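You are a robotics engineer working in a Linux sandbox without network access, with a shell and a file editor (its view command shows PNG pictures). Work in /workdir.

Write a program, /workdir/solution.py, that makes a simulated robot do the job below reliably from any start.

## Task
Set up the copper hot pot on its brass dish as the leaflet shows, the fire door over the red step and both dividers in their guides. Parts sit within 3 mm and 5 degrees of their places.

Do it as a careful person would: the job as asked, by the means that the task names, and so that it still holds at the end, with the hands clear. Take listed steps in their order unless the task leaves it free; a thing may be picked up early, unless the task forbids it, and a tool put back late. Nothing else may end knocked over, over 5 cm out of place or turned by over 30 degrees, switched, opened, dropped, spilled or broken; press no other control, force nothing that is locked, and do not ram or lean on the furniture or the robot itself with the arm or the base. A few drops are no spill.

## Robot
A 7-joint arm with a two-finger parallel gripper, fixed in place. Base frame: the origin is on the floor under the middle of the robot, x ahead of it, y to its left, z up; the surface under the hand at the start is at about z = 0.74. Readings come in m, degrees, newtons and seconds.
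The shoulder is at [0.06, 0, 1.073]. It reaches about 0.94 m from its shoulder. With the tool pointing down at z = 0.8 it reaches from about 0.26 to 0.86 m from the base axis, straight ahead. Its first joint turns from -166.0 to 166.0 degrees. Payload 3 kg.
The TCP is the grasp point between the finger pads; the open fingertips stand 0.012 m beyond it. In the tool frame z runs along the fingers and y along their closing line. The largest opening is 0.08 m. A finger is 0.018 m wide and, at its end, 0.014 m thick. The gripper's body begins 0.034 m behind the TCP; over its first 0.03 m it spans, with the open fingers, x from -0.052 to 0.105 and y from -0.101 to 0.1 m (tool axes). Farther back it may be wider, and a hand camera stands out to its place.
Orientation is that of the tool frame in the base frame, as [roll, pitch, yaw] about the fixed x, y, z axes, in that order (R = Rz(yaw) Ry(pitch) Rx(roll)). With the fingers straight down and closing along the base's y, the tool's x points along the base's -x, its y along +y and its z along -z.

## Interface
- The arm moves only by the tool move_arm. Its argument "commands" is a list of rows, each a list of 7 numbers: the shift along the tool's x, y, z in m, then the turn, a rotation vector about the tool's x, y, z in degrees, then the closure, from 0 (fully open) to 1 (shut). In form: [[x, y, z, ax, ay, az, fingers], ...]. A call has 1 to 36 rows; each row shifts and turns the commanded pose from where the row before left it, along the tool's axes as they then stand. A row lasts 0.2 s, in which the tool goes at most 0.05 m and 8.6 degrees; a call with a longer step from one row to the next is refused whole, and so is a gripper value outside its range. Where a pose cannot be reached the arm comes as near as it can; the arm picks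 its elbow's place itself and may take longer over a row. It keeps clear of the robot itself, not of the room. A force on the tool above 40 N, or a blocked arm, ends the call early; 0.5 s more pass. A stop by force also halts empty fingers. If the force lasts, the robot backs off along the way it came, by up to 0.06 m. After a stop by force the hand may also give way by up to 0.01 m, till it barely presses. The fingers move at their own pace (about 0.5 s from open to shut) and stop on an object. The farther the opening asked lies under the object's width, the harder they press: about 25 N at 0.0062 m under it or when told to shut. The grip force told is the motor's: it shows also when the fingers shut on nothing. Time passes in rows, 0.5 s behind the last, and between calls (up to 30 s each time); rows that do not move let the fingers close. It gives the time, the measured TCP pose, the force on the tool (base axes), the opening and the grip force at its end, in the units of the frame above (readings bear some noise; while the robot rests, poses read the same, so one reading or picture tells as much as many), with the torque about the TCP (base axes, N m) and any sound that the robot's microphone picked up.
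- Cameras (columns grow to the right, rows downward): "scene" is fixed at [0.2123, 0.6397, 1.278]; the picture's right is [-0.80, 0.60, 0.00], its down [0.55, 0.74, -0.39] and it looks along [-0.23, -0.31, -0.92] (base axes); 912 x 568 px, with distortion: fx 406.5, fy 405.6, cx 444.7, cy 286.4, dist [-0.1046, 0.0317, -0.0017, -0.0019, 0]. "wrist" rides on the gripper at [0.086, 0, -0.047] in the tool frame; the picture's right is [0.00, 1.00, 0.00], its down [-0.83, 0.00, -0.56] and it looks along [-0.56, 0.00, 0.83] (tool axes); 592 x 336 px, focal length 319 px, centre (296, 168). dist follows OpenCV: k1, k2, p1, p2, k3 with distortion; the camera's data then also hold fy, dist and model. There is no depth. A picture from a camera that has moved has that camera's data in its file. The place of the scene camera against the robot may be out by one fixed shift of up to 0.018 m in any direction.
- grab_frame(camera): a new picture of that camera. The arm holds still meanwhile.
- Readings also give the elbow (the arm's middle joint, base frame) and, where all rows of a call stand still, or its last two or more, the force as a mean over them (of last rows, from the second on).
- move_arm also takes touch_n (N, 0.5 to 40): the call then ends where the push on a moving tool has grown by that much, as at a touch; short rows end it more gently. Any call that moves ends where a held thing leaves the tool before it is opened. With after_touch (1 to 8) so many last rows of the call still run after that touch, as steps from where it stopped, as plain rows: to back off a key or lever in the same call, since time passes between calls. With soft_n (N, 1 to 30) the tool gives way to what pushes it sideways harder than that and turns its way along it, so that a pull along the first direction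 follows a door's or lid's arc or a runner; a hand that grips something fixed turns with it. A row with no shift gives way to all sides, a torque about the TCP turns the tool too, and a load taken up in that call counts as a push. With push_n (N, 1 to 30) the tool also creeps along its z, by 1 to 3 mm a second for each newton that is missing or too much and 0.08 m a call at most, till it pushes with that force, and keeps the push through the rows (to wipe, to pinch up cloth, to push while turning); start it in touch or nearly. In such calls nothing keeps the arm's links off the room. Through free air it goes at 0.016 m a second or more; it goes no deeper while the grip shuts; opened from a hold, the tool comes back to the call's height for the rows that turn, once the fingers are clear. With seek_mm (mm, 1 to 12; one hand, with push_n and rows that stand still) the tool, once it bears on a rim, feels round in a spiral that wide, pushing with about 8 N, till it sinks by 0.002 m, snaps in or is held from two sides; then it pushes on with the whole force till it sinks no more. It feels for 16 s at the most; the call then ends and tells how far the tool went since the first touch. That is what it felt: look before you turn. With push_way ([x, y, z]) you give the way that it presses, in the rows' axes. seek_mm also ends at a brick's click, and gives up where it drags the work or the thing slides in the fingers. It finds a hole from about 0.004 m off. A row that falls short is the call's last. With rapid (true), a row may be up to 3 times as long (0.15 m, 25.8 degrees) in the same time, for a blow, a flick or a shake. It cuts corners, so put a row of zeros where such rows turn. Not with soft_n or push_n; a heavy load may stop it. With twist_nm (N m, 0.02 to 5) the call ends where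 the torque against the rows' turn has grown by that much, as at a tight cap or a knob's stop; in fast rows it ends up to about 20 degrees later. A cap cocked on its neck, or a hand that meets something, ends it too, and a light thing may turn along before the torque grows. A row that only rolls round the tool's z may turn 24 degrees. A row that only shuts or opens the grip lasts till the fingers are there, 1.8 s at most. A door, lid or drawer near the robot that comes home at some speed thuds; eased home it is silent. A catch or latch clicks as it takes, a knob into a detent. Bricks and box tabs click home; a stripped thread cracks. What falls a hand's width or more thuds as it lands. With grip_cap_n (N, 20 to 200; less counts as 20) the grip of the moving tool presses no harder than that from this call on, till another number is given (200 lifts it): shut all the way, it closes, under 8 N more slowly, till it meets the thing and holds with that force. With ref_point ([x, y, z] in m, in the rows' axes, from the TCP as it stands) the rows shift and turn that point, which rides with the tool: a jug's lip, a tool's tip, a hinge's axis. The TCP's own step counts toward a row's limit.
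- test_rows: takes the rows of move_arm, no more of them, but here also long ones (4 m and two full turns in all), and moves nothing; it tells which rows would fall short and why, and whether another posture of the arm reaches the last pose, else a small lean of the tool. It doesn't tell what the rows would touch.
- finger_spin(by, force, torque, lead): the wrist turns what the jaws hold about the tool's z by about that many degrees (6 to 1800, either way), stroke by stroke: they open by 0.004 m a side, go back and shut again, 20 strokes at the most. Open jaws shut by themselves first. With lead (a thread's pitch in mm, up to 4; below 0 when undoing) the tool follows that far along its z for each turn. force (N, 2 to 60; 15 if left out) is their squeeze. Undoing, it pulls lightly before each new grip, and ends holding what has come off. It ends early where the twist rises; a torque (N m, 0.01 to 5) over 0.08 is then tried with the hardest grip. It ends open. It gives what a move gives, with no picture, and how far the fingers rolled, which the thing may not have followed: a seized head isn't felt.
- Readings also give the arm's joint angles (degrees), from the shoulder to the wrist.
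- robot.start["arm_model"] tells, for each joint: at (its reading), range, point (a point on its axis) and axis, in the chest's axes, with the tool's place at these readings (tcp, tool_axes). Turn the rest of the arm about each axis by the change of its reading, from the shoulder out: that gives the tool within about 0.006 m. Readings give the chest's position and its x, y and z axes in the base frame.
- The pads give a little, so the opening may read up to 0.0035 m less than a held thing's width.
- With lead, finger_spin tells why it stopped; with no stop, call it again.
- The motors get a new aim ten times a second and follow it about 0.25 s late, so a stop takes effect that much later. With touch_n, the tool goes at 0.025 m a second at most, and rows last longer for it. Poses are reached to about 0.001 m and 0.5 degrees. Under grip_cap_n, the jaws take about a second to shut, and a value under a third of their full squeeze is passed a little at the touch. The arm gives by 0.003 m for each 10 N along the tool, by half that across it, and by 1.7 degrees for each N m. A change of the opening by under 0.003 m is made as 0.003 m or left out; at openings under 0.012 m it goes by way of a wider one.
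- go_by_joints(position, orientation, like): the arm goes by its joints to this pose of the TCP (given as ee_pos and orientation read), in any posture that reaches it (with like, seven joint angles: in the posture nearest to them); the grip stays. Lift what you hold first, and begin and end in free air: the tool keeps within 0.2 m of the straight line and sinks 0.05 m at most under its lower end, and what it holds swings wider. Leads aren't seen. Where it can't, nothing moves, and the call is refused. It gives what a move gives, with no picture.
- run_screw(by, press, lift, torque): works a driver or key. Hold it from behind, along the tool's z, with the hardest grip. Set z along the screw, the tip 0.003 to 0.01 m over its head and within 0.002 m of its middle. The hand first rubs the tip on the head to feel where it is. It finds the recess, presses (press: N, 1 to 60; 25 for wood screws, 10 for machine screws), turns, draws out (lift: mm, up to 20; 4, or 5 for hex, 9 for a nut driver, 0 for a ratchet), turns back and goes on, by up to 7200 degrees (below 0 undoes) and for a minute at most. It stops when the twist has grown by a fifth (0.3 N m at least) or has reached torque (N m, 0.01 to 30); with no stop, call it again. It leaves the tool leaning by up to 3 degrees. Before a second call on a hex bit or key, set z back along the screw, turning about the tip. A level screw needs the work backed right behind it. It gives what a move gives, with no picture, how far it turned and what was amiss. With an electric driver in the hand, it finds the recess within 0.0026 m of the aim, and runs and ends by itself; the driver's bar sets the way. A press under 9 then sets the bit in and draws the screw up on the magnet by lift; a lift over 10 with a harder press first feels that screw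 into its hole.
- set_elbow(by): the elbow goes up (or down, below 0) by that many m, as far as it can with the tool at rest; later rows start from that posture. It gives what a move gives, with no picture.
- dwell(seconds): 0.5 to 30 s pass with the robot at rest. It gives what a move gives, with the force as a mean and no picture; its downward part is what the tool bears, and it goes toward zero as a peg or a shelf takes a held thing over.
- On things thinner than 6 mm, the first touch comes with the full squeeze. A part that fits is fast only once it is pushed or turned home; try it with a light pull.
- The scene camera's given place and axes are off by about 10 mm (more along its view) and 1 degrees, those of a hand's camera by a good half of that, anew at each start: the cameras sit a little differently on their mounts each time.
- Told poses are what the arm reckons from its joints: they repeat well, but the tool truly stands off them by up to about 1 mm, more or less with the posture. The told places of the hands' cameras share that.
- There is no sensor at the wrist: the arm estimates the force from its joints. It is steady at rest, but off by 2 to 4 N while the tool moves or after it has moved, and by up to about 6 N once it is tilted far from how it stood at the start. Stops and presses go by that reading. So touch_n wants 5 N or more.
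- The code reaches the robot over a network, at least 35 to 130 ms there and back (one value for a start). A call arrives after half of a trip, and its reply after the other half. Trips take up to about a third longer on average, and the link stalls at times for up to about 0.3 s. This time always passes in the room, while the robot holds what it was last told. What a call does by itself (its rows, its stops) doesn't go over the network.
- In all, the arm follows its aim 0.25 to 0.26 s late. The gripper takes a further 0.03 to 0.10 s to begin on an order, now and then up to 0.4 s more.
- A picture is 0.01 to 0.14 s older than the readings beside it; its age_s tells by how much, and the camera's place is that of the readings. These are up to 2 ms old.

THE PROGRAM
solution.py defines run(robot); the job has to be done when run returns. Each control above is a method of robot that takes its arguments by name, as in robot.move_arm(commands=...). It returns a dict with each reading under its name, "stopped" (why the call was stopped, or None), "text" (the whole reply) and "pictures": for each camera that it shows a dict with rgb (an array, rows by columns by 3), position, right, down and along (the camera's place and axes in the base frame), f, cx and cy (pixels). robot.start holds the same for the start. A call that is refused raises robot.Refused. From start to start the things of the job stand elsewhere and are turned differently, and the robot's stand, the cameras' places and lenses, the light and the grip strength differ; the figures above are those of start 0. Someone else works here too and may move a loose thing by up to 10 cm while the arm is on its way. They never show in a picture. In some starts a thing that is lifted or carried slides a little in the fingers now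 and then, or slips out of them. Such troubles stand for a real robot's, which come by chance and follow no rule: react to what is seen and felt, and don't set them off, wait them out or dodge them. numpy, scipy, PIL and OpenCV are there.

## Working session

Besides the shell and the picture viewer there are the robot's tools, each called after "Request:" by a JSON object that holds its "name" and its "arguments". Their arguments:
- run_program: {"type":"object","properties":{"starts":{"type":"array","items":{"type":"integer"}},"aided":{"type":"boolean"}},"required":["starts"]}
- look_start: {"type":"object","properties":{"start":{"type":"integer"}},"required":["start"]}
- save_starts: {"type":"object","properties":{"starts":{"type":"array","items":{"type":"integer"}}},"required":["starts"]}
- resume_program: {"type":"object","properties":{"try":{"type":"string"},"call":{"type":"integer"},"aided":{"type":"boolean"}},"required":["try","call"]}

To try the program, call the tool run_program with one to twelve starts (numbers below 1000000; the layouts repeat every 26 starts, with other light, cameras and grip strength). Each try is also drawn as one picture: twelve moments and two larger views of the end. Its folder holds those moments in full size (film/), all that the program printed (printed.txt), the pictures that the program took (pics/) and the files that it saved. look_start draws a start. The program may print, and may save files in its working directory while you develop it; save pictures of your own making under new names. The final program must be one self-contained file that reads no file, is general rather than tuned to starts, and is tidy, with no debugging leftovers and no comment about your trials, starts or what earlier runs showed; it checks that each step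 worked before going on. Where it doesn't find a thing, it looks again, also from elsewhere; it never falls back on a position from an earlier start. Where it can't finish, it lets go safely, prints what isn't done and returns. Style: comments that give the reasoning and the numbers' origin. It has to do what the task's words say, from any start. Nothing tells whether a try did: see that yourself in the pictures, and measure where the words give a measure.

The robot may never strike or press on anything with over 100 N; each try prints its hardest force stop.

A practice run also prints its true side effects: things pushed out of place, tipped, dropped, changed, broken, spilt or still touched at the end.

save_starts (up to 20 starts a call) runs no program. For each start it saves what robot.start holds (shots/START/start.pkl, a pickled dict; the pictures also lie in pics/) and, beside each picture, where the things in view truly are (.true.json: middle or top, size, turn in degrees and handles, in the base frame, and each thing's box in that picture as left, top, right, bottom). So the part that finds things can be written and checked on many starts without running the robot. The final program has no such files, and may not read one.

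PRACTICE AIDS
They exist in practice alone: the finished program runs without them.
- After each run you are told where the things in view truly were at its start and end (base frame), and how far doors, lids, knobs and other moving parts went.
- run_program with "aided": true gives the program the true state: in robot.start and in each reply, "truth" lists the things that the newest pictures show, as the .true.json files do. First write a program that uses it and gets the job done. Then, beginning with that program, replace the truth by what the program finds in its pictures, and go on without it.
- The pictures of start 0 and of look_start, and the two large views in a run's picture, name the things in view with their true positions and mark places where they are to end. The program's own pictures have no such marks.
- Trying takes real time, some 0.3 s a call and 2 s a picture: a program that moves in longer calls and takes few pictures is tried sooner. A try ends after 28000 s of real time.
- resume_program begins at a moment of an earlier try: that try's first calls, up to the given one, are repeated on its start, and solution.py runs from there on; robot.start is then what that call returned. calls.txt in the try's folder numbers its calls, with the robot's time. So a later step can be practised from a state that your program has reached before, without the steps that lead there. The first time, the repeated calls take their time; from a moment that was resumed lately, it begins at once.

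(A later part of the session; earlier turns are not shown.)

```bash
cd /workdir && cat src/0_doc* src/h_job.py
```

```text
"""Set up the copper hot pot on its brass dish, in the order of the leaflet.

Each part is known by its shape. The hand camera, calibrated on the dish, finds it by laying
that shape's edges over pictures from two sides. The hand then takes it with a grip that has
room at both ends of the way, lowers it by touch into its seat and lets go. Two more pictures
tell whether it sits right; if it does not, or has been moved or dropped, it is found and taken
again. Lengths are in m and angles in degrees, unless a comment says otherwise.
"""

# ---------------------------------------------------------------- the job

class Job:
    """Looks, plans and moves by turns, till each part is seen to sit in its place."""

    def __init__(self, robot):
        self.robot, self.arm, self.optics, self.table = robot, Arm(robot), Optics(), Table()
        self.finder, self.planner = Finder(self.table), Planner(self.table)
        self.load = None      # the part in the hand
        self.grip = None      # how it is held

    @property
    def hold(self):
        """The load's pose in the tool frame."""
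        return self.grip.tool.inverse()

    def outline(self, tool):
        """Points on the outside of the hand and its load, with the tool at this pose."""
        points = arm_points(tool, self.arm.held or WIDE)
        return np.concatenate([points, (tool * self.hold)(self.load.shape.hull)]) if self.load else points

    def travel(self, goal):
        """Take the empty hand to a pose, over the things in between."""
        if self.arm.tangled:
            self.arm.untangle()
        self.arm.move(*self.table.route(self.arm.tool, goal, self.outline)[0], stride=0.045)

    def carry(self, goal):
        """Lift the load clear and take it to a pose, by the route on which a fall would do least harm."""
        arm = self.arm
        lifted = drawn_in(arm.tool.shifted(-arm.run * arm.tool.axis if arm.run else 0.03 * UP))
        bends = [(0, 1), *itertools.product((-0.04, 0.04, -0.08, 0.08), (0.5, 1, 2))]
        way, _ = min((self.table.route(lifted, goal, self.outline, self.load, *bend) for bend in bends),
                     key=lambda route: route[1])
        arm.move(lifted, stride=0.008)
        arm.run = 0
        arm.move(*way, stride=0.03)

    # ------------------------------------------------------------ looking

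    def picture(self):
        return View(self.robot.grab_frame(camera='wrist')['pictures']['wrist'], self.arm.width, self.optics)

    def look(self, target, side, distance, pitch=56):
        """A picture of a point from a side, which counts from the board's far side.

        Where the hand has no room there, it goes round and back as little as it needs.
        """
        bearing = wrap(self.table.board.yaw + 90 - azimuth(target)) + side
        changes = itertools.product(np.arange(0, 0.2, 0.02), np.arange(-105, 106, 15))
        for back, aside in sorted(changes, key=lambda c: c[0] / 0.02 + abs(c[1]) / 10):
            tool = viewpoint(target, np.clip(bearing + aside, BEARINGS[0] + 15, BEARINGS[1] - 15),
                             distance + back, pitch)
            if reachable(tool) and self.table.hand_room(tool, WIDE) > 0.025:
                self.arm.opening = WIDE
                self.travel(tool)
                return self.picture()
        raise Trouble('there is no room to look at it')

    def find_dish(self):
        """Sweep round from high up till the dish shows, and guess the board from it."""
        arm, table = self.arm, self.table
        start = azimuth(np.array(self.robot.start['ee_pos']))
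        # The hand starts over the table. From there it goes to the robot's front first, and
        # never far behind the robot, where the room is unknown.
        for heading in [start, *np.clip(start + np.array([-35, 35, -70, 70]) * np.sign(start), -110, 110)]:
            arm.move(Pose([*arm.tool.p[:2], 1.08], arm.tool.R),
                     Pose([*(SHOULDER + 0.46 * level(heading))[:2], 1.08], pointing_down(heading)))
            view = self.picture()
            self.optics.wood = view.wood_tint()[1]
            # The table is at about 0.74 m, the board 12 mm thick.
            places = cloud(0.42, 0.006) + [*(SHOULDER + 0.62 * level(heading))[:2], 0.752]
            for i in peaks(places, view.scan(DISH, np.eye(3), places + DISH.middle), 0.05, 3):
                match = search(DISH, [view], [Pose(places[i])], cloud(0.009, 0.003, 0.018), 0.003, LEVEL)
                if match.believable and match.edges > 0.45 and match.seen > 0.7:
                    table.dish.pose = upright(match.pose.p, best_yaw(DISH, match.pose, [view]).yaw)
                    table.board = table.dish.pose * DISH_ON_BOARD.inverse()
                    return
        raise Trouble('it is nowhere to be seen')

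    def calibrate(self):
        """Find the camera's slip on its mount from how the dish looks from all sides."""
        dish = self.table.dish
        views = [self.look(dish.middle, side, distance, pitch) for side, distance, pitch
                 in ((-75, 0.25, 56), (0, 0.28, 42), (10, 0.2, 56), (90, 0.24, 72), (170, 0.25, 56))]
        self.optics.wood = max(view.wood_tint() for view in views)[1]
        firsts = [search(DISH, [view], [dish.pose], cloud(0.03, 0.003, 0.018), 0.003, LEVEL).pose
                  for view in views]
        firsts = [best_yaw(DISH, pose, [view]) for pose, view in zip(firsts, views)]
        pose = refine(DISH, upright(firsts[0].p, firsts[0].yaw), views, (0.03, 0.03, 0.03, 1e-3, 1e-3, 20),
                      reaches=(2, 4, 3, 2, 1.5, 1.5, 1.5), firsts=firsts)
        if min(Match(DISH, pose, [view]).edges for view in views) < 0.45:
            self.optics.slip = Pose()
            raise Trouble('its pictures do not agree')
        dish.pose, dish.placed = pose, True
        self.table.board = pose * DISH_ON_BOARD.inverse()

    def overview(self, side):
        """Three pictures that together show the whole board and the table round it."""
        board = self.table.board
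        end = np.copysign(0.26, board.local(self.arm.tool.p)[0])   # the nearer end comes first
        return [self.look(board([x, -0.065, 0.03]), side, 0.38, 62) for x in (end, 0, -end)]

    def survey(self, views):
        """Find the parts, the big ones first."""
        for part in sorted(self.table.parts, key=lambda p: -p.shape.radius):
            part.pose = part.pose or self.finder.spot(part, views)[0]

    def get_bearings(self):
        """Find the dish, the camera's slip, the board's outline and all the parts."""
        table = self.table
        self.find_dish()
        self.calibrate()
        views = self.overview(0)
        starts = [table.board * upright((0, 0, 0), a) for a in (0, -2, 2, -5, 5)]
        table.board = search(BOARD, views, starts, cloud(0.11, 0.004), 0.004, FLAT).pose
        table.racks = [table.board * rack for rack in RACKS]
        self.finder.notice(views)
        self.survey(views)
        return True

    def seek(self, part):
        """Search for a missing part: round its last place first, then on the whole table."""
        finder, pose, worth = self.finder, None, 0
        # Each new search looks from other sides.
        aside = (0, 70, -45, 130)[part.searches % 4]
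        part.searches += 1
        if part.last is not None:
            views = [self.look(part.last, aside + side, 0.33, 62) for side in (25, -25)]
            finder.notice(views)
            pose, worth = finder.spot(part, views, part.last)
        for side in (0, 50, -50):
            if worth > SURE or (pose and side):
                break
            views = self.overview(side)
            finder.notice(views)
            pose, worth = max((pose, worth), finder.spot(part, views), key=lambda find: find[1])
        part.pose = pose

    def locate(self, part):
        """Measure a part closely from two sides, and give the pictures."""
        for sides in ((55, -55), (100, -10), (140, 30)):
            if not part.pose:
                self.seek(part)
            if not part.pose:
                raise Trouble('it is nowhere to be seen')
            views = [self.look(part.middle, side, 0.15 + part.shape.radius) for side in sides]
            match = self.finder.measure(part, views)
            # Each picture must show it there, or it was moved between them.
            if match.believable and min(Match(part.shape, match.pose, [v]).edges for v in views) > 0.3:
                part.pose, part.last, part.searches = match.pose, None, 0
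                if part.shape is DIVIDER:
                    self.finder.settle(part)
                return views
            part.misses.append(part.middle)
            part.lose()
        raise Trouble('its pictures do not agree')

    def check_others(self, part, views):
        """Stop the step if these pictures show that another part has been moved."""
        known = [p for p in self.table.parts if p.pose]
        self.finder.notice(views, but=part)
        if not all(p.pose for p in known):
            raise Trouble('things round it have changed')

    # ------------------------------------------------------------ handling

    def approach(self, part, grip, run, views):
        """Bring the fingers to 45 mm from the grip, or to the start of their run, and take a last look."""
        shape, tool = part.shape, part.pose * grip.tool
        self.arm.opening = grip.opening
        for _ in range(2):
            self.travel(drawn_in(tool.shifted(-max(run, 0.045) * tool.axis)))
            if not self.arm.tangled:
                break
        view = self.picture()
        self.check_others(part, [view])
        self.finder.aim(views + [view], part)
        again = Match(shape, refine(shape, part.pose, [view], (0.003, 0.003, 0.001, 1, 1, 1)), [view])
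        faint = again.edges < (0.5 if again.colour < 0.35 else 0.3)
        # With under 30 edge points in sight it is hidden, and the picture tells nothing.
        if again.count >= 30 and (faint or np.linalg.norm(again.pose.p - part.pose.p) > 0.003):
            part.lose()
            raise Trouble('it is no longer where it was')
        part.pose = refine(shape, part.pose, views + [view], reaches=(2, 1.5, 1.5))
        if shape is DIVIDER:
            self.finder.settle(part)

    def take(self, part, grip):
        """Close the fingers on the part with this grip."""
        arm, tool = self.arm, part.pose * grip.tool
        if not arm.run:
            arm.move(tool.shifted(-0.03 * tool.axis), stride=0.01)
        if arm.feel(tool, 0.003, 8) > 0.003:
            raise Trouble('the fingers met something on their way down')
        if part.shape is DIVIDER and abs(part.pose.R[2, 0]) > 0.9999:
            # It lies flat and is only 3 mm thick: the fingertips go on till they feel what it lies on.
            if not arm.reading['stopped']:
                arm.feel(tool.shifted(-0.004 * UP), MM / 2, 6)
            part.pose = part.pose.shifted(UP * (arm.tool.p[2] - tool.p[2] + MM / 2))
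        arm.set_fingers(0)
        if not grip.least < arm.width < grip.width + 0.004:
            arm.set_fingers(grip.opening)
            raise Trouble('the fingers did not close on it')
        # Closing centres the part between the pads; along them it stays as it stood.
        hold = grip.tool.inverse()
        hold = hold.shifted((arm.tool.local(part.pose.p) - hold.p) * [1, 0, 1])
        arm.held, self.load, self.grip, part.pose = arm.width, part, Grip(hold.inverse(), grip.width), None

    def lower(self, move):
        """Lower the load by touch to the move's goal.

        Where it meets a rim on its way, it is tried again 1.5 mm to each side. If it is past
        the rim and gets no deeper from any side, it has slid down in the fingers and is home.
        """
        arm, tool = self.arm, move.goal * self.grip.tool
        asides = [np.zeros(3)] + [1.5 * MM * level(move.goal.yaw + a) for a in (0, 180, 90, 270)]
        over, stops = move.entry + 0.004, []
        # On the open board it goes on till it touches. A seat is not pressed, lest the stack shift.
        deepest = move.short if move.entry or move.short else -0.003
        for aside in asides:
            if arm.feel(tool.shifted(aside + max(over, 0.006) * UP), 0.004, 12) < 0.002:
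                arm.feel(tool.shifted(aside + deepest * UP), MM, 6)
            stops.append(arm.tool.p[2] - tool.p[2])
            slid = len(stops) == len(asides) and stops[-1] < min(move.entry - 0.003, min(stops) + 0.002)
            if stops[-1] < move.short + 0.003 or slid or not move.entry:
                return
            over = max(move.entry, stops[-1]) + 0.004
            arm.move(tool.shifted(aside + over * UP), stride=0.008)
        raise Trouble('it does not go in')

    def deliver(self, move):
        """Carry the load to the move's goal, let go and back away."""
        goal = move.goal
        self.carry(hovering(goal, move.entry) * self.grip.tool)
        self.lower(move)
        self.arm.set_fingers(self.grip.opening)
        # What is let go on the edge of its foot falls back on it.
        self.load.pose = upright([*goal.p[:2], self.table.top], goal.yaw) if 5 < goal.tilt < 50 else goal
        self.load.seatings += bool(move.entry)
        self.load = None
        self.arm.back_off()

    # ------------------------------------------------------------ the steps

    def check_stack(self):
        """After a knock: follow the dish, should it have slid, and doubt the parts in sight on it."""
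        dish, stack = self.table.dish, self.table.stack
        hidden = [other for part in self.table.parts if part.placed or part.knocked for other in part.hides]
        if dish not in hidden:
            match = self.finder.measure(dish, [self.look(dish.middle, side, 0.235) for side in (55, -55)])
            # Less than 1.5 mm and 2 degrees is within what two pictures can tell.
            if match.believable and (np.linalg.norm((match.pose.p - dish.pose.p)[:2]) > 1.5 * MM
                                     or abs(wrap(match.pose.yaw - dish.pose.yaw)) > 2):
                slide = upright([*match.pose.p[:2], dish.pose.p[2]], match.pose.yaw) * dish.pose.inverse()
                for part in [dish] + stack:
                    part.pose = slide * part.pose
        for part in stack:
            part.placed, part.knocked = part in hidden, part not in hidden

    def make(self, move, views):
        """Carry out a move, if there is one, and tell whether there was."""
        if move:
            move.part.pose = move.start
            move.part.reaches.append(move.start * move.grip.tool)
            self.approach(move.part, move.grip, move.run, views)
            self.arm.run = move.run
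            self.take(move.part, move.grip)
            self.deliver(move)
        return bool(move)

    def make_room(self, part):
        """Take away the loose part that keeps the hand from this one."""
        for other in self.planner.hindrances(part):
            views = self.locate(other)
            if self.make(self.planner.move_away(other, part), views):
                return
        raise Trouble('there is no way to take hold of it')

    def uncover_lid(self, flue, views):
        """Take the flue off again if it has pushed the lid from its place, and tell whether it had."""
        table = self.table
        lid = next(part for part in table.parts if part.shape is LID)
        if not lid.placed:
            return False
        lid.pose = self.finder.follow(lid, views)
        # That is the task's 3 mm, less 0.3 mm for the measuring.
        if lid.seated() or np.linalg.norm((lid.pose.p - table.dish.pose.p)[:2]) < 2.7 * MM:
            return False
        lid.base.pose = self.finder.follow(lid.base, views)
        lid.placed = not self.make(self.planner.own_move(flue, direct=False), views)
        return not lid.placed

    def fit_in(self, part):
        """See whether the part sits in its place. If it does not, bring it there or nearer to that."""
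        table, planner = self.table, self.planner
        for other in table.parts:
            if not other.pose and other is not part and other.searches < 2:
                self.seek(other)
        views = self.locate(part)
        self.check_others(part, views)
        twin = next((p for p in table.twins(part) if not p.placed), None)
        if part.seated():
            part.knocked = False
            part.placed = not (part.shape is FLUE and self.uncover_lid(part, views))
        elif part.knocked:
            # A broad part that lies on the stack hides it, and so is first put aside.
            hides = part.shape.radius > 0.027 and table.over_dish(part.middle, 0)
            if not (hides and self.make(planner.own_move(part, direct=False), views)):
                part.knocked = False
                self.check_stack()
        elif twin and twin.pose.tilt < 20 < part.pose.tilt:
            # A divider that stands goes first, which frees its rack for the fallen one.
            part.pose, twin.pose = twin.pose, part.pose
        elif not self.make(planner.own_move(part), views):
            self.make_room(part)

    def recover(self):
        """After trouble: get the hand empty and up out of the way."""
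        arm, table = self.arm, self.table
        if self.load and table.over_dish(arm.tool.p, self.load.shape.radius + 0.02):
            self.load.knocked = True
        mishaps = Trouble, self.robot.Refused
        if arm.held:
            move = self.planner.standing(self.load, self.grip, table.free_spots(self.load, arm.tool.p))
            with contextlib.suppress(*mishaps):
                if move:
                    self.deliver(move)
        if arm.held:
            # With no better place for it, lower it where it is till it rests on something.
            with contextlib.suppress(*mishaps):
                arm.feel(Pose([*arm.tool.p[:2], table.top], arm.tool.R), 0.003, 8)
                arm.set_fingers(self.grip.opening)
        if self.load:
            self.load.last = np.array([*(arm.tool * self.hold)(self.load.shape.middle)[:2], table.top])
            self.load = None
        with contextlib.suppress(*mishaps):
            arm.back_off()

    def attempt(self, name, step, *arguments):
        """Take a step and tell whether it is done; where it goes wrong, say why and recover."""
        try:
            return step(*arguments)
        except (Trouble, self.robot.Refused) as trouble:
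            print(f'{name}: {trouble}')
            if isinstance(trouble, Bumped) and self.table.stack:
                self.next_part().knocked = True
            self.recover()
            return False

    def next_part(self):
        """The first part that is not in place; but after a knock the stack is gone through from the top."""
        knocked = [p for p in self.table.parts if p.knocked]
        return next(iter(knocked[::-1] + [p for p in self.table.parts if not p.placed]), None)

    def work(self):
        """Work through the leaflet till all is in place, or a part has had all its tries."""
        if not any(self.attempt(DISH.name, self.get_bearings) for _ in range(3)):
            return
        tries = collections.Counter()
        for part in iter(self.next_part, None):
            # A part takes two tries as a rule, one to move it and one to check it, and up to five more
            # for each fall. Four searches have looked for it from all sides.
            tries[part] += 1
            if tries[part] > 20 or part.searches > 4:
                return
            self.attempt(part.name, self.fit_in, part)


def run(robot):
    job = Job(robot)
    job.work()
    with contextlib.suppress(robot.Refused):
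        job.arm.rise()
    left = [part.name for part in job.table.parts if not part.placed]
    print('Not done. Not in place: ' + ', '.join(left) if left else 'The hot pot is set up.')
```

```bash
cd /workdir && cat src/e_leaflet.py src/d_arm.py
```

```text
# ---------------------------------------------------------------- the leaflet

class Grip:
    """A way to hold a part: the tool's pose in the part's frame, and the part's width there.

    cost tells how poor a hold it is, in the units of awkwardness. In a grip that is not
    square to it, the part may turn as the fingers close.
    """

    def __init__(self, tool, width, cost=0.0, square=True):
        self.tool, self.width = tool, width
        self.lean = angle_between(tool.axis, -UP)
        self.cost = cost + square * self.lean / 6
        # The pads give by up to 3.5 mm, and more on a narrow edge.
        self.least = max(width - 0.006 if square else 0, width / 2)
        # The fingers go round a thin wall with 5 mm a side, round other things with 9 mm.
        self.opening = min(width + (0.018 if width > 0.01 else 0.011), WIDE)


class Part:
    """A part and its place in the leaflet. Lengths are given in mm.

    base, seat: the part that it goes on, and where its foot then is in that part's frame.
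    entry: how far over its seat it may first touch. fall: how far it may drop into its seat
    where the hand cannot go all the way. width, tip: its width where it is held, and how
    near to its foot the fingertips come. waist: the height and width at which it can be
    held from any side, should it have fallen over. hides: the parts that it covers up.
    """

    def __init__(self, shape, base=None, seat=(0, 0, 0), entry=0, fall=0, width=0, tip=0, waist=(), hides=()):
        self.shape, self.name, self.base, self.hides = shape, shape.name, base, hides
        self.seat, self.waist = Pose(np.array(seat) * MM), np.array(waist) * MM
        self.entry, self.fall, self.width, self.tip = entry * MM, fall * MM, width * MM, tip * MM
        self.pose = None      # where it is, as far as is known
        self.last = None      # where its middle was when it went missing, till it is seen closely
        self.searches = 0     # made since then
        self.misses = []      # places that a close look found empty
        self.reaches = []     # the poses in which the tool has gone for it
        self.seatings = 0     # how often it has been put in
        self.knocked = False  # it has fallen on the stack, or something has fallen near it there
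        self.placed = False

    @property
    def middle(self):
        return self.pose(self.shape.middle)

    def lose(self):
        if self.last is None:
            self.last = self.middle
        self.pose, self.placed = None, False

    def tried(self, tool):
        """How often the tool has gone for it in much the same pose: within 15 mm and some 20 degrees."""
        return sum(np.linalg.norm(tool.p - other.p) < 0.015 and np.abs(tool.R - other.R).max() < 0.35
                   for other in self.reaches)

    def suppose(self, pose, plan, *arguments):
        """What the plan would give if the part had this pose."""
        real, self.pose = self.pose, pose
        found = plan(*arguments)
        self.pose = real
        return found

    def headings(self):
        """The camera's headings round a round part, beginning with a level closing line."""
        return heading_of(self.pose.R[2]) + np.arange(0, 360, 15)

    def grips(self):
        """The grips from above, with which it can be put in."""
        if self.shape is STAND:
            # Too wide for the jaws: pinch its wall, 30 degrees or more away from the notches.
            holds = [(polar(0.0535, a, 0), a + side, 0) for a in range(0, 360, 15)
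                     if abs(wrap(a, 180)) >= 30 for side in (-90, 90)]
        elif self.shape is DIVIDER:
            # Off its middle or nearer to its top, if the hand needs that to pass the chimney.
            holds = [(np.array([0, y, z]) * MM, a, abs(y) / 8 + z / 5)
                     for a in (90, 270) for y in (0, -8, 8, -15, 15) for z in (0, 6, 12)]
        elif self.shape is LID:
            # At the edge of the arm's reach, the pads, 18 mm wide, may take its neck short of the middle.
            holds = [(MM * off * level(a), a, abs(off)) for a in self.headings() for off in (0, -3, 3, -6, 6)]
        else:
            # In the holder, only the block's top is free.
            rises = (0, 0.007) if self.shape is BLOCK else (0,)
            holds = [(z * UP, a, z / 0.002) for a in self.headings() for z in rises]
        return [Grip(Pose(at + UP * (self.tip + finger_depth(lean)), pointing_down(heading, lean)),
                     self.width, cost)
                for at, heading, cost in holds for lean in range(-48, 49, 8)]

    def rescue_grips(self):
        """The other grips, with which it can be turned up again."""
        if self.shape is STAND:
            # Its wall from the foot, or else from rim to rim; both away from the door.
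            by_foot = [Grip(STAND.flipped(Pose()) * grip.tool, grip.width) for grip in self.grips()
                       if abs(wrap(heading_of(grip.tool.p) - 90)) > 40]
            across = [Pose(polar(0.053, a, 0.031), np.column_stack([s * level(a + 90), -s * UP, -level(a)]))
                      for a in range(0, 360, 15) if abs(wrap(a, 180)) >= 30 and abs(wrap(a + 90)) > 40
                      for s in (-1, 1)]
            return by_foot + [Grip(tool, STAND.height) for tool in across]
        if self.shape is DIVIDER:
            # By two edges, from one face, with the fingers' corners 0.5 mm short of the other face.
            grips = []
            for face, spin, lean in itertools.product((-90, 90), (0, 90, 180, 270), range(-60, 61, 5)):
                R = turn([0, 1, 0], face) @ pointing_down(spin, lean)
                x = np.sign(face) * (finger_depth(lean) - MM)
                grips += [Grip(Pose([x, 0, z], R), 0.044 if spin % 180 else 0.05, z / 0.01)
                          for z in ([0.022] if spin % 180 else [0.03, 0.037])]
            return grips
        if not len(self.waist):
            return []
        height, width = self.waist
        axes = [pointing_down(a, lean) for a in self.headings() for lean in range(-160, 161, 8)]
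        return [Grip(Pose(height * UP - back * R[:, 2], R), width, back / 0.008)
                for R in axes for back in (0, 0.004, 0.008)]

    def pinches(self):
        """Grips across it as it lies, from any side. They serve only to shift it."""
        if self.shape is DIVIDER:
            return self.rescue_grips()
        grips, hull = [], self.pose(self.shape.hull) - self.middle
        for heading in heading_of(self.pose.axis) + np.arange(0, 360, 15):
            across = level(heading + 90)
            ends = hull @ across
            centre = self.middle + across * (ends.max() + ends.min()) / 2
            # A round wall has to be taken near its middle; flat ends hold anywhere.
            backs = (0, 4, 8, 14, 20) if abs(across @ self.pose.axis) > 0.99 else (0, 4, 8)
            axes = [pointing_down(heading, lean) for lean in range(-56, 57, 8)]
            grips += [Grip(self.pose.inverse() * Pose(centre - back * MM * R[:, 2], R), np.ptp(ends),
                           back / 8, square=False) for R in axes for back in backs]
        return [grip for grip in grips if grip.width < WIDE - 0.004]

    @property
    def dish(self):
        return self.base.dish if self.base else self

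    def place(self, pull=0.7 * MM):
        """Its seat on its base. Each seat has over 1 mm of play, and so much of that may go
        toward the dish's axis, so that errors do not add up along the stack."""
        base, dish = self.base.pose, self.dish.pose
        back = (dish.p - base.p) * [1, 1, 0]
        back = back * min(1, pull / (np.linalg.norm(back) + 1e-9))
        yaw = dish.yaw + wrap(base.yaw - dish.yaw, 180) * bool(self.base.shape.period)
        return upright(base.p + back, yaw) * self.seat

    def goals(self):
        """The poses in which it counts as seated."""
        place = self.place()
        return [place * upright((0, 0, 0), a) for a in range(0, 360, self.shape.period or 15)]

    def turn_from(self, pose):
        return abs(wrap(self.pose.yaw - pose.yaw, self.shape.period)) if self.shape.period else 0

    def seated(self):
        """Whether it is within the task's 3 mm and 5 degrees of its seat, less a degree for the measuring."""
        if not self.base:
            return True
        place = self.place(0)
        off = np.linalg.norm(place.local(self.middle) - self.shape.middle)
        # Only a divider's top edge shows clearly. Its guides keep it more upright than pictures can tell.
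        if off > 0.003 or self.pose.tilt > (8 if self.shape is DIVIDER else 4) or self.turn_from(place) > 4:
            return False
        if self.knocked or self.shape not in (STAND, POT, LID):
            return True
        # The errors of these three add up, so they are worth another try to get them truer to the dish.
        off = np.linalg.norm((self.pose.p - self.dish.pose.p)[:2])
        return max(off / MM, self.turn_from(self.dish.pose)) < 1.4 + 0.8 * self.seatings


def leaflet():
    """The parts in the order of the leaflet's steps."""
    dish = Part(DISH)
    holder = Part(HOLDER, dish, (0, 0, 5), entry=4, width=48, tip=10, waist=(11, 48))
    block = Part(BLOCK, holder, (0, 0, 4), entry=19, fall=12, width=37, tip=13, waist=(14, 37))
    burner = Part(BURNER, holder, (0, 0, 14), entry=17, width=56, tip=10, waist=(12, 56),
                  hides=(holder, block))
    stand = Part(STAND, dish, (0, 0, 5), entry=13, width=4, tip=28)
    pot = Part(POT, stand, (0, 0, 54), entry=8, width=44, tip=72, hides=(dish, burner, stand))
    near, far = (Part(DIVIDER, pot, (0, y, 12), entry=38, fall=22, width=3, tip=24) for y in (-54, 54))
    lid = Part(LID, pot, (0, 0, 58), entry=44, width=52, tip=28, hides=(pot, near, far))
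    flue = Part(FLUE, pot, (0, 0, 92), entry=10, width=38, tip=30, waist=(34, 39))
    cap = Part(CAP, flue, (0, 0, 56.5), entry=7, width=16, tip=15, waist=(8, 42))
    return [dish, holder, block, burner, stand, pot, near, far, lid, flue, cap]


# ---------------------------------------------------------------- the arm

SHOULDER = np.array([0.06, 0.0, 1.073])
STRETCH = 0.713        # upper arm and forearm reach 0.719 m; the rest keeps the elbow bent
FOLD = 0.27            # so near to the shoulder the wrist comes with the elbow 15 degrees off its stop
BEARINGS = (-100, 190)  # the last joint allows -119 to 209 degrees; the elbow takes a share
WIDE = 0.08            # the largest opening
BALL = 0.065 * unit(lattice([-1, 0, 1], [-1, 0, 1], [-1, 0]))   # the underside of a thick joint


class Trouble(Exception):
    """A step went wrong in a way that a fresh look and another try may mend."""


class Bumped(Trouble):
    """The arm has run into something."""


def pointing_down(heading, lean=0):
    """The tool's axes with the camera facing the heading and the fingers straight down,
    or leaning from there about their closing line."""
    return np.column_stack([-level(heading), level(heading + 90), -UP]) @ turn([0, 1, 0], lean)


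def finger_depth(lean):
    """How far under the TCP leaning fingers reach: their tips stand 12 mm beyond it, and
    their corners 9 mm beside it."""
    return np.abs(level(lean)) @ [0.012, 0.009, 0]


def azimuth(p):
    return heading_of(p - SHOULDER)


def split(tool):
    """A tool's turn as its lean off the vertical (a rotation vector) and its bearing.

    The bearing is the camera's heading less the arm's, which is what the last joint sets.
    """
    lean = swing(-UP, tool.axis)
    heading = heading_of(-lean.T @ tool.R[:, 0])
    middle = np.mean(BEARINGS)
    return Rotation.from_matrix(lean).as_rotvec(), middle + wrap(heading - azimuth(tool.p) - middle)


def posture(tool):
    """With the elbow up: the wrist's centre, the forearm's direction and the side it comes from.

    By arm_model the wrist is 0.207 m behind the TCP and 0.088 m off its axis, upper arm and
    forearm span 0.327 and 0.393 m, and the forearm's axis is 12 degrees steeper than its span.
    """
    back = tool.p - 0.207 * tool.axis
    forearm = back - SHOULDER
    for _ in range(3):
        side = unit(tool.axis * (forearm @ tool.axis) - forearm)
        wrist = back + 0.088 * side
        out = np.linalg.norm(wrist - SHOULDER)
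        dip = np.degrees(np.arccos(min((0.393 ** 2 + out ** 2 - 0.327 ** 2) / (2 * 0.393 * out), 1))) + 12
        forearm = turn(level(azimuth(wrist) + 90), dip) @ unit(wrist - SHOULDER)
    return wrist, forearm, side


def overreach(tool):
    return np.linalg.norm(posture(tool)[0] - SHOULDER) - STRETCH


def reachable(tool):
    """Whether the arm gets there with the elbow up and the wrist bent its usual way."""
    wrist, forearm, side = posture(tool)
    twist = -heading_of(side @ tool.R)
    return (FOLD < np.linalg.norm(wrist - SHOULDER) < STRETCH and angle_between(forearm, tool.axis) > 12
            and side @ level(azimuth(wrist)) < -0.2 and BEARINGS[0] <= split(tool)[1] <= BEARINGS[1]
            and abs(wrap(twist + np.mean(BEARINGS))) < 155)


def drawn_in(tool):
    """The same pose, moved toward the shoulder if the arm would be overstretched."""
    excess = max(overreach(tool) - 0.003, 0)
    return tool.shifted(-excess * level(azimuth(tool.p)))


def awkwardness(tool):
    """What a pose costs: leaning, and a last joint far from the middle of its range."""
    lean, bearing = split(tool)
    return np.degrees(np.linalg.norm(lean)) / 8 + (abs(bearing - 20) / 90) ** 2


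def viewpoint(target, bearing, distance, pitch):
    """The tool's pose for looking at a point, tipped toward the robot where that is far.

    With the fingers straight down the camera looks down at a pitch of 56 degrees.
    """
    R = pointing_down(azimuth(target) + bearing, pitch - 56)
    tool = Pose(target - R @ CAMERA([0, 0, distance]), R)
    for _ in range(20):
        if overreach(tool) > -0.01:
            tool = tool.turned(turn(level(azimuth(target) + 90), -2), target)
    return tool


def between(a, b, stride):
    """Poses on the way from a to b, turning the way round that the last joint allows."""
    (lean_a, bearing_a), (lean_b, bearing_b) = split(a), split(b)
    start, end = azimuth(a.p) + bearing_a, azimuth(b.p) + bearing_b
    degrees = abs(end - start) + np.degrees(np.linalg.norm(lean_b - lean_a))
    # A row may turn 8.6 degrees; slow rows turn less.
    n = int(max(np.linalg.norm(b.p - a.p) / stride, degrees / min(7.5, 300 * stride))) + 1
    return [Pose(a.p + s * (b.p - a.p),
                 Rotation.from_rotvec(lean_a + s * (lean_b - lean_a)).as_matrix()
                 @ pointing_down(start + s * (end - start))) for s in np.arange(1, n + 1) / n]


@functools.lru_cache
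def hand_points(opening):
    """Points on the outside of fingers, gripper and wrist in the tool frame."""
    gap = opening / 2 / MM
    finger = [lattice([-9, 0, 9], [gap, gap + thick / 2, gap + thick], [z])
              for z, thick in ((6, 14), (0, 15), (-8, 17), (-16, 20), (-25, 24))]
    # On the fingertip they lie closer together than any rim is thick.
    finger = np.concatenate(finger + [lattice([-9, 0, 9], np.linspace(gap, gap + 14, 7), [12])])
    across = np.linspace(-101, 101, 21)
    return MM * np.concatenate([
        finger, finger * [1, -1, 1],
        lattice([-18, 0, 18], across, [-34]), lattice([-24, 24], across, [-48, -70, -95]),
        lattice([-30, -41, -52], [-18, 0, 18], [-45, -78]),                  # the box on its back
        [[x, y, z] for x, z in ((40, -70), (55, -70), (70, -63), (85, -54), (101, -45), (115, -70))
         for y in (-20, 0, 20)],                                             # the hand camera
        [polar(r, a, z) for r, z in ((55, -110), (55, -150), (60, -200)) for a in range(0, 360, 30)]])


def arm_points(tool, opening):
    """The same in the base frame, with balls for the wrist and for the forearm, which passes on its left.

    The arm picks its elbow's place itself, so they may be swung some 30 degrees round the tool.
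    """
    wrist, forearm, side = posture(tool)
    left = np.cross(tool.axis, side)
    centres = np.array([wrist, wrist + 0.075 * left, wrist + 0.06 * left - 0.1 * forearm]) - tool.p
    centres = tool.p + np.concatenate([centres @ turn(tool.axis, a).T for a in (-20, 35)])
    return np.concatenate([tool(hand_points(opening)), (centres[:, None] + BALL).reshape(-1, 3)])


class Arm:
    """Moves the tool through poses of the base frame and watches over what it holds."""

    def __init__(self, robot):
        self.robot, self.reading = robot, robot.start
        self.opening = WIDE   # the one asked
        self.held = None      # the width of what is held
        self.run = 0          # how far the hand has to draw back before it can rise

    @property
    def tool(self):
        return Pose(self.reading['ee_pos'],
                    Rotation.from_euler('xyz', self.reading['orientation'], degrees=True).as_matrix())

    @property
    def width(self):
        return self.reading['grip_width']

    def rows(self, goals, stride):
        rows, at = [], self.tool
        for goal in goals:
            for pose in between(at, goal, stride):
                change = at.inverse() * pose
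                spin = Rotation.from_matrix(change.R).as_rotvec(degrees=True)
                rows.append([*change.p.tolist(), *spin.tolist(), 1 - self.opening / WIDE])
                at = pose
        return rows

    def send(self, rows, **options):
        """Run rows and tell whether they were stopped."""
        for i in range(0, len(rows), 36):
            self.reading = self.robot.move_arm(commands=rows[i:i + 36], **options)
            # Empty fingers shut: the width falls by at least half.
            if self.held and self.width < self.held / 2:
                self.held = None
                raise Trouble('it slipped out of the fingers')
            if self.reading['stopped']:
                return True
        return False

    def move(self, *goals, stride=0.04):
        """Go through free air. A still row at the end lets the arm settle."""
        rows = self.rows(goals, stride)
        if self.send(rows + [[0.0] * 6 + rows[-1][6:]]):
            raise Bumped('a move was stopped: ' + self.reading['stopped'])
        if np.linalg.norm(self.tool.p - goals[-1].p) > 0.01:
            raise Trouble('the arm fell short of its goal')

    def feel(self, goal, stride, newtons):
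        """Go slowly till something is touched, and tell how far short of the goal that is.

        The force reading wanders by 4 N, so 6 N is the lightest touch. Never feel on from a
        touch: parts that jam can turn a small push into a hard one.
        """
        self.send(self.rows([goal], stride), touch_n=newtons)
        return np.linalg.norm(self.tool.p - goal.p)

    def set_fingers(self, opening):
        self.opening, self.held = opening, None
        self.send([[0.0] * 6 + [1 - opening / WIDE]])

    def back_off(self):
        """Draw the fingers back, by 0.04 m at least."""
        run, self.run = max(self.run, 0.04), 0
        self.move(drawn_in(self.tool.shifted(-run * self.tool.axis)), stride=0.008)

    def rise(self):
        """Go straight up, to 0.08 m over the finished hot pot."""
        self.send(self.rows([drawn_in(Pose([*self.tool.p[:2], 1.08], self.tool.R))], 0.02))

    @property
    def tangled(self):
        """Whether the elbow or the wrist has swung round, so that joints will run into their stops."""
        joints = self.reading['joint angles']
        return abs(joints[2]) > 75 or abs(joints[4]) > 100

    def untangle(self):
        """Bring the arm back to its usual posture, high over the table."""
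        heading = azimuth(self.tool.p)
        self.rise()
        self.reading = self.robot.go_by_joints(
            position=(SHOULDER + 0.5 * level(heading)).tolist(), orientation=[180, 0, wrap(heading + 180)],
            like=[heading, -5, 0, 125, 0, 60, 0])
```

```bash
cd /workdir && cat src/f_table.py
```

```text
# ---------------------------------------------------------------- the table

class Table:
    """The board, what is known to stand on it, and the room that this leaves."""

    WALL = -0.52   # in the board's frame; the true wall is some 0.05 m farther left

    def __init__(self):
        self.parts = leaflet()
        self.dish = self.parts[0]
        self.board = None   # its pose; its foot is the table's top
        self.racks = []     # the poses of dividers in the racks

    @property
    def top(self):
        """The height of the board's top."""
        return self.board.p[2] + BOARD.height

    @property
    def stack(self):
        """The parts that are in place on the dish."""
        return [part for part in self.parts if part.placed and part.base]

    def things(self, *but):
        """The shapes and poses of all that stands on the board, but for these parts."""
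        found = [(shape, self.board * place) for shape, place in BOARD.fittings]
        for part in self.parts:
            if part.pose and part not in but:
                found.append((part.shape, part.pose))
                found += [(shape, part.pose * place) for shape, place in part.shape.fittings]
        return found

    def twins(self, part):
        """The other parts of its kind whose places are known."""
        return [p for p in self.parts if p.shape is part.shape and p is not part and p.pose]

    def room(self, points, *but):
        """How far the points are from the nearest thing, leaving out these parts."""
        x, y, z = self.board.local(points).T
        # The table's top, the wall, and the leaflet, which stands 0.03 m behind the board's
        # left half and leans back.
        gaps = [z.min(), x.min() - self.WALL, np.maximum(0.2 + 0.3 * z - y, x - 0.1).min()]
        for shape, pose in [(BOARD, self.board)] + self.things(*but):
            rough = np.linalg.norm(points - pose(shape.middle), axis=1) - shape.span
            near = rough < 0.03
            gaps.append(shape.distance(pose.local(points[near])).min() if near.any() else rough.min())
        return min(gaps)

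    def hand_room(self, tool, opening, but=None):
        return self.room(arm_points(tool, opening), but)

    def swept_room(self, points, way, length, but):
        """The room of points that go along a direction, in steps of 3 mm that miss no thin rim."""
        shifts = np.arange(0.003, length, 0.003)[:, None, None] * way
        return self.room((points + shifts).reshape(-1, 3), but)

    def close_room(self, tool, opening, but):
        """The hand's room on the last 18 mm of its ways to a pose."""
        return min(self.swept_room(arm_points(tool, opening), way, 0.02, but) for way in (UP, -tool.axis))

    def way_out(self, tool, opening, part, load):
        """How far a hand under the pot's rim has to draw back along its fingers before it can
        rise, and the room that it has on that way with the points of its load."""
        hand = arm_points(tool, opening)
        for run in (0.045, 0.07, 0.1, 0.13):
            # The load begins in touch with what it lies against.
            room = min(self.swept_room(hand, -tool.axis, run, part),
                       self.swept_room(load, -tool.axis, run, part) + 0.003)
            both = np.concatenate([hand, load]) - run * tool.axis
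            if room <= 0 or self.swept_room(both, UP, 0.12, part) > 0.01:
                return run, room
        return run, 0

    def passage(self, tool, opening, but):
        """The hand's room on its ways to and from a pose: along its fingers, and straight up."""
        return min(self.hand_room(tool.shifted(rise * UP - back * tool.axis), opening, but)
                   for back, rise in ((0.02, 0), (0.045, 0), (0.045, 0.04), (0, 0.02), (0, 0.045), (0, 0.07)))

    def relief(self, but):
        """A function that gives the height of what lies under points, leaving out one part."""
        pitch, corner = 0.003, np.array([-0.66, -0.39])
        cells = lattice(np.arange(0, 1.32, pitch) + corner[0], np.arange(0, 0.78, pitch) + corner[1], [0])
        heights = (np.abs(cells[:, :2]) < BOARD.half[:2]).all(axis=1) * BOARD.height
        cells, rises = self.board(cells), np.arange(0, 0.26, 0.002)
        for shape, pose in self.things(but):
            near = np.linalg.norm((cells - pose(shape.middle))[:, :2], axis=1) < shape.span
            solid = shape.distance(pose.local(cells[near, None] + UP * rises[:, None])) < pitch / 2
            heights[near] = np.maximum(heights[near], (rises * solid).max(axis=1) - MM)
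        heights = heights.reshape(-1, len(np.arange(0, 0.78, pitch))) + self.board.p[2]

        def height(points):
            index = np.round((self.board.local(points)[..., :2] - corner) / pitch).astype(int)
            return heights[tuple(np.moveaxis(np.clip(index, 0, np.array(heights.shape) - 1), -1, 0))]
        return height

    def free_places(self, part, near=None):
        """Points of the board where a part has room: roomy ones near a point first.

        That point is, as a rule, on the way to the dish and 0.55 m from the shoulder, where
        the hand can lean to all sides.
        """
        if near is None:
            near = np.array([*(SHOULDER + 0.55 * level(azimuth(self.dish.middle)))[:2], self.top])
        places = lattice(np.arange(-0.36, 0.37, 0.015), np.arange(-0.165, 0.17, 0.015), [BOARD.height])
        span = part.shape.span
        places = self.board(places[(np.abs(places[:, :2]) < BOARD.half[:2] - min(span, 0.05)).all(axis=1)])
        gaps = np.full(len(places), 0.05)
        for shape, pose in self.things(part):
            middle = pose(shape.middle)
            radius = np.linalg.norm((pose(shape.hull) - middle)[:, :2], axis=1).max()
            # The gripper's body needs room too beside the pot on its stand, which is 0.16 m high.
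            radius += 0.06 * (pose(shape.hull)[:, 2].max() > self.top + 0.13)
            gaps = np.minimum(gaps, np.linalg.norm((places - middle)[:, :2], axis=1) - radius - span)
        worth = np.where(gaps > 0.005, 4 * gaps - np.linalg.norm(places - near, axis=1), -np.inf)
        return places[peaks(places, worth, 0.05, 12)]

    def free_spots(self, part, near=None):
        """Poses in which a part may be stood."""
        if part.shape is DIVIDER:
            return [rack for rack in self.racks if self.room(rack([[0, 0, 0.03]]), part) > 0.01]
        return [Pose(place) for place in self.free_places(part, near)]

    def over_dish(self, point, margin):
        return np.linalg.norm((point - self.dish.middle)[:2]) < DISH.radius + margin

    # ------------------------------------------------------------ ways through the air

    def lowest(self, points):
        """How far the points must be over their present height to pass all things by 20 mm.

        That is enough for the arm's cutting corners and for a load that slides down a little.
        """
        least = self.top + 0.02 - points[:, 2].min()
        rise = least + 0.28
        while rise > least:
            spare = self.room(points + rise * UP) - 0.02
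            if spare < 0.003:
                return rise
            rise -= spare
        return least

    def route(self, start, goal, outline, load=None, bow=0.0, skew=1.0):
        """Poses that lead over the things between two poses, and what that route costs.

        outline gives the points of the hand and its load for a pose. bow bends the route to
        one side, most of all early or late by skew. A load is kept as low as may be, and the
        cost is how far and how awkwardly it would fall, summed along the way.
        """
        way = between(start, goal, 0.025)
        shares = np.arange(1, len(way) + 1) / len(way)
        aside = bow * level(heading_of(goal.p - start.p) + 90)
        way = [tool.shifted(aside * np.sin(np.pi * share ** skew)) for tool, share in zip(way, shares)]
        way = [start] + [tool.shifted(self.board.R[:, 0] * max(
            self.WALL + 0.02 - self.board.local(outline(tool))[:, 0].min(), 0)) for tool in way]
        own = np.array([tool.p[2] for tool in way])
        ground = own + [self.top - outline(tool)[:, 2].min() for tool in way]
        clear = own + [self.lowest(outline(tool)) for tool in way]
        # Parts up to 29 mm high are passed over wherever someone may have put them.
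        unknown = max([0.029] + [p.shape.height for p in self.parts if not p.pose and p is not load])
        need = np.maximum(clear, ground + unknown + 0.011)
        need = np.maximum(need, np.maximum(np.r_[need[1:], 0], np.r_[0, need[:-1]]))
        keep = [0, -1] if load else slice(None)
        need[keep] = np.maximum(need, own)[keep]
        # No dipping between two high stretches.
        heights = np.minimum(np.maximum.accumulate(need), np.maximum.accumulate(need[::-1])[::-1])
        way = [Pose([*tool.p[:2], z], tool.R) for tool, z in zip(way, heights)]
        places = self.board.local(np.array([tool.p for tool in way]))
        astray = (np.abs(places[:, :2]) > BOARD.half[:2] - 0.03).any(axis=1) * 0.1
        risk = heights + clear - 2 * ground + astray + [bool(bow) and not reachable(tool) for tool in way]
        cost = risk[1:] @ np.linalg.norm(np.diff(places[:, :2], axis=0), axis=1)
        return [drawn_in(tool) for tool in way] + [goal], cost


# ---------------------------------------------------------------- planning moves

# Take the part, at its pose start, with the grip and lower it to the goal, or so far short of
# it. It may first touch at the height entry over the goal; that is 0 on the open board. With a
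# run, the hand comes and leaves by so much along its fingers, as there is no room straight up.
Move = collections.namedtuple('Move', 'part grip goal entry short start run', defaults=[None, 0])


def hovering(goal, entry):
    """Where a carry ends and the lowering begins: 20 mm over the first touch, and over the racks."""
    return goal.shifted((max(entry, 0.015) + 0.02) * UP)


def first(count, things):
    return list(itertools.islice(things, count))


class Planner:
    """Works out moves on the table as it is known."""

    def __init__(self, table):
        self.table = table

    def move_to(self, part, grip, goals, entry=0.0, fall=0.0, spare=0.0):
        """The Move to the best of the goals, or None. The hand must pass all things by spare."""
        table = self.table
        goals = [goal for goal in goals
                 if reachable(goal * grip.tool) and reachable(hovering(goal, entry) * grip.tool)]
        goals.sort(key=lambda goal: awkwardness(goal * grip.tool))
        for short, goal in itertools.product(np.arange(0, fall + MM / 2, MM), goals):
            tool = goal.shifted(short * UP) * grip.tool
            if (all(table.hand_room(tool, width, part) > 0.5 * MM for width in (grip.opening, grip.width))
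                    and table.passage(tool, grip.opening, part) > spare
                    and table.close_room(tool, grip.opening, part) > 0.5 * MM):
                return Move(part, grip, goal, entry, short)
        return None

    def standing(self, part, grip, spots):
        """The Move that stands a part, held like this, on one of the spots."""
        shape = part.shape
        if shape is DIVIDER:
            # A rack is 13 mm high. Half of that holds it while it slides down the rest.
            goals = [spot * upright((0, 0, 0), a) for spot in spots for a in (0, 180)]
            return self.move_to(part, grip, goals, 0.014, 0.007, 0.003) if grip.lean < 66 else None
        # Where the hand cannot lean so far, a squat part may be let go on the edge of its
        # foot, at up to two thirds of the tilt from which it rights itself.
        for tilt in np.arange(0, min(shape.rights * 2 / 3, grip.lean + 1), 6):
            R = turn(unit(np.cross(grip.tool.axis, -UP)), tilt)
            if grip.lean - tilt < 66:
                choices = ([(spot.p, yaw) for yaw in range(0, 360, 30)] for spot in spots)
                move = self.resting(part, grip, R, choices)
                if move:
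                    return move
        return None

    def lying(self, part, grip, poses):
        """The Move that lays a part, held like this, on its side as one of these poses does."""
        down = grip.tool.axis * [1, part.shape is not DIVIDER, 0]
        if np.linalg.norm(down) < 0.5:
            return None
        R = turn(unit(np.cross(down, -UP)), part.shape.lies)
        choices = ([(pose(part.shape.middle), heading_of(pose.axis) - heading_of(R[:, 2]))] for pose in poses)
        return self.resting(part, grip, R, choices)

    def resting(self, part, grip, R, choices):
        """The Move that rests a part, tipped by R, on the board. Each choice lists places and yaws."""
        tipped = part.shape.posed(np.zeros(3), R)
        tipped = tipped.shifted(-UP * tipped(part.shape.hull)[:, 2].min())
        lack = -(tipped * grip.tool)(hand_points(grip.opening))[:, 2].min()
        # Held by its edges, a divider is let go a little over the board.
        fall = 0.002 * (part.shape is DIVIDER)
        for choice in choices if lack < fall - 0.5 * MM else ():
            goals = [upright([*place[:2], self.table.top], yaw) * tipped for place, yaw in choice]
            move = self.move_to(part, grip, goals, 0.0, fall, 0.008)
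            if move:
                return move
        return None

    def access(self, part, tool, opening, spare):
        """The run of a Move that takes the part with the tool at this pose, and the hand's room.
        A run has to pass all things by spare."""
        table = self.table
        room = there = table.hand_room(tool, opening, part)
        for measure in (table.passage, table.close_room):
            room = min(room, measure(tool, opening, part)) if room > 0 else room
        if room > 0 or there <= 0:
            return 0, room
        run, room = table.way_out(tool, opening, part, part.pose(part.shape.hull))
        return run, min(room, there) * (room > spare)

    def best_move(self, part, grips, onward, spare=0.004):
        """The handiest Move with one of the grips, or None. onward gives the Move for a grip."""
        def usable(start, grip):
            # The fingers point down by 30 degrees or more, and the gripper's body clears the part.
            tool, points = start * grip.tool, hand_points(grip.opening)
            return (tool.axis[2] < -0.5 and abs(tool.R[2, 1]) < 0.75 and reachable(tool)
                    and part.shape.distance(grip.tool(points[points[:, 2] < -0.03])).min() > 0.002)

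        def price(start, grip):
            # A way of taking it that has come to nothing before costs more each time.
            return awkwardness(start * grip.tool) + grip.cost + 3 * part.tried(start * grip.tool) ** 2

        # The block is the same at both ends, so either will do for its top.
        starts = [part.pose] + [BLOCK.flipped(part.pose)] * (part.shape is BLOCK)
        priced = [(price(*way), *way) for way in itertools.product(starts, grips) if usable(*way)]
        least, best = np.inf, None
        for cost, start, grip in sorted(priced, key=lambda choice: choice[0]):
            if cost >= least:
                break
            run, room = self.access(part, start * grip.tool, grip.opening, spare)
            # Places are known to about 1.5 mm. So 3 mm of room cost as much as a lean of
            # 14 degrees or a fall of 12 mm into the seat, and 8 mm cost nothing.
            cost += max(8 - room / MM, 0) ** 3 / 30
            move = room > 0 and cost < least and onward(grip)
            if move:
                # Letting go of a tilted part is a risk too.
                cost += move.short / 0.003 + (move.goal.tilt / 4 if move.goal.tilt < 80 else 0)
                if cost < least:
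                    least, best = cost, move._replace(start=start, run=run)
        return best

    def move_in(self, part):
        """The Move that takes a part straight to its seat."""
        goals = part.goals()
        return self.best_move(part, part.grips(),
                              lambda grip: self.move_to(part, grip, goals, part.entry, part.fall))

    def move_up(self, part, spots):
        """The Move that stands a part on one of the spots."""
        return self.best_move(part, part.grips() + part.rescue_grips(),
                              lambda grip: self.standing(part, grip, spots))

    def move_round(self, part, spots):
        """The Move that lays a part on its side, so turned that it can then be stood up."""
        table, shape = self.table, part.shape

        @functools.lru_cache
        def poses():
            places = table.free_places(part)[:4]
            # It is easiest to take with its top toward the robot and a little to one side.
            lying = (shape.posed(place, turn(UP, azimuth(place) + bearing) @ turn([0, 1, 0], shape.lies))
                     for place in places for bearing in (120, 150, 90, 225, 60, 270))
            lying = (pose.shifted(UP * (table.top - pose(shape.hull)[:, 2].min())) for pose in lying)
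            return first(8, (pose for pose in lying if table.room(pose(shape.hull), part) > -MM
                             and part.suppose(pose, self.move_up, part, spots)))

        return self.best_move(part, part.rescue_grips() + part.grips(),
                              lambda grip: self.lying(part, grip, poses()))

    def move_out(self, part):
        """The Move that takes a part out into the open, lying as it does."""
        places = (p for p in self.table.free_places(part) if np.linalg.norm(p - part.middle) > 0.06)
        choices = [[(place, yaw) for yaw in range(0, 360, 30)] for place in first(3, places)]
        return self.best_move(part, part.pinches(),
                              lambda grip: self.resting(part, grip, part.pose.R, choices), spare=0)

    def own_move(self, part, direct=True):
        """The Move that puts a part in, or else stands, turns or shifts it so that this can follow."""
        move = direct and self.move_in(part)
        if not move:
            spots = self.table.free_spots(part)
            spots = first(4, (spot for spot in spots if part.suppose(spot, self.move_in, part)))
            move = spots and (self.move_up(part, spots) or self.move_round(part, spots)
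                              or self.move_out(part))
        return move

    def hindrances(self, part):
        """The loose parts without any one of which this part could be moved, the nearest first."""
        others = [p for p in self.table.parts
                  if p.pose and not p.placed and p is not part and p.shape is not DIVIDER]
        others.sort(key=lambda p: p.shape.distance(p.pose.local(part.middle)))
        return (other for other in others if other.suppose(None, self.own_move, part))

    def move_away(self, other, part):
        """The Move that takes another part out of this one's way."""
        spots = self.table.free_spots(other, other.middle + 0.1 * unit(other.middle - part.middle))
        spots = first(2, (spot for spot in spots if other.suppose(spot, self.own_move, part)))
        return self.move_up(other, spots)
```

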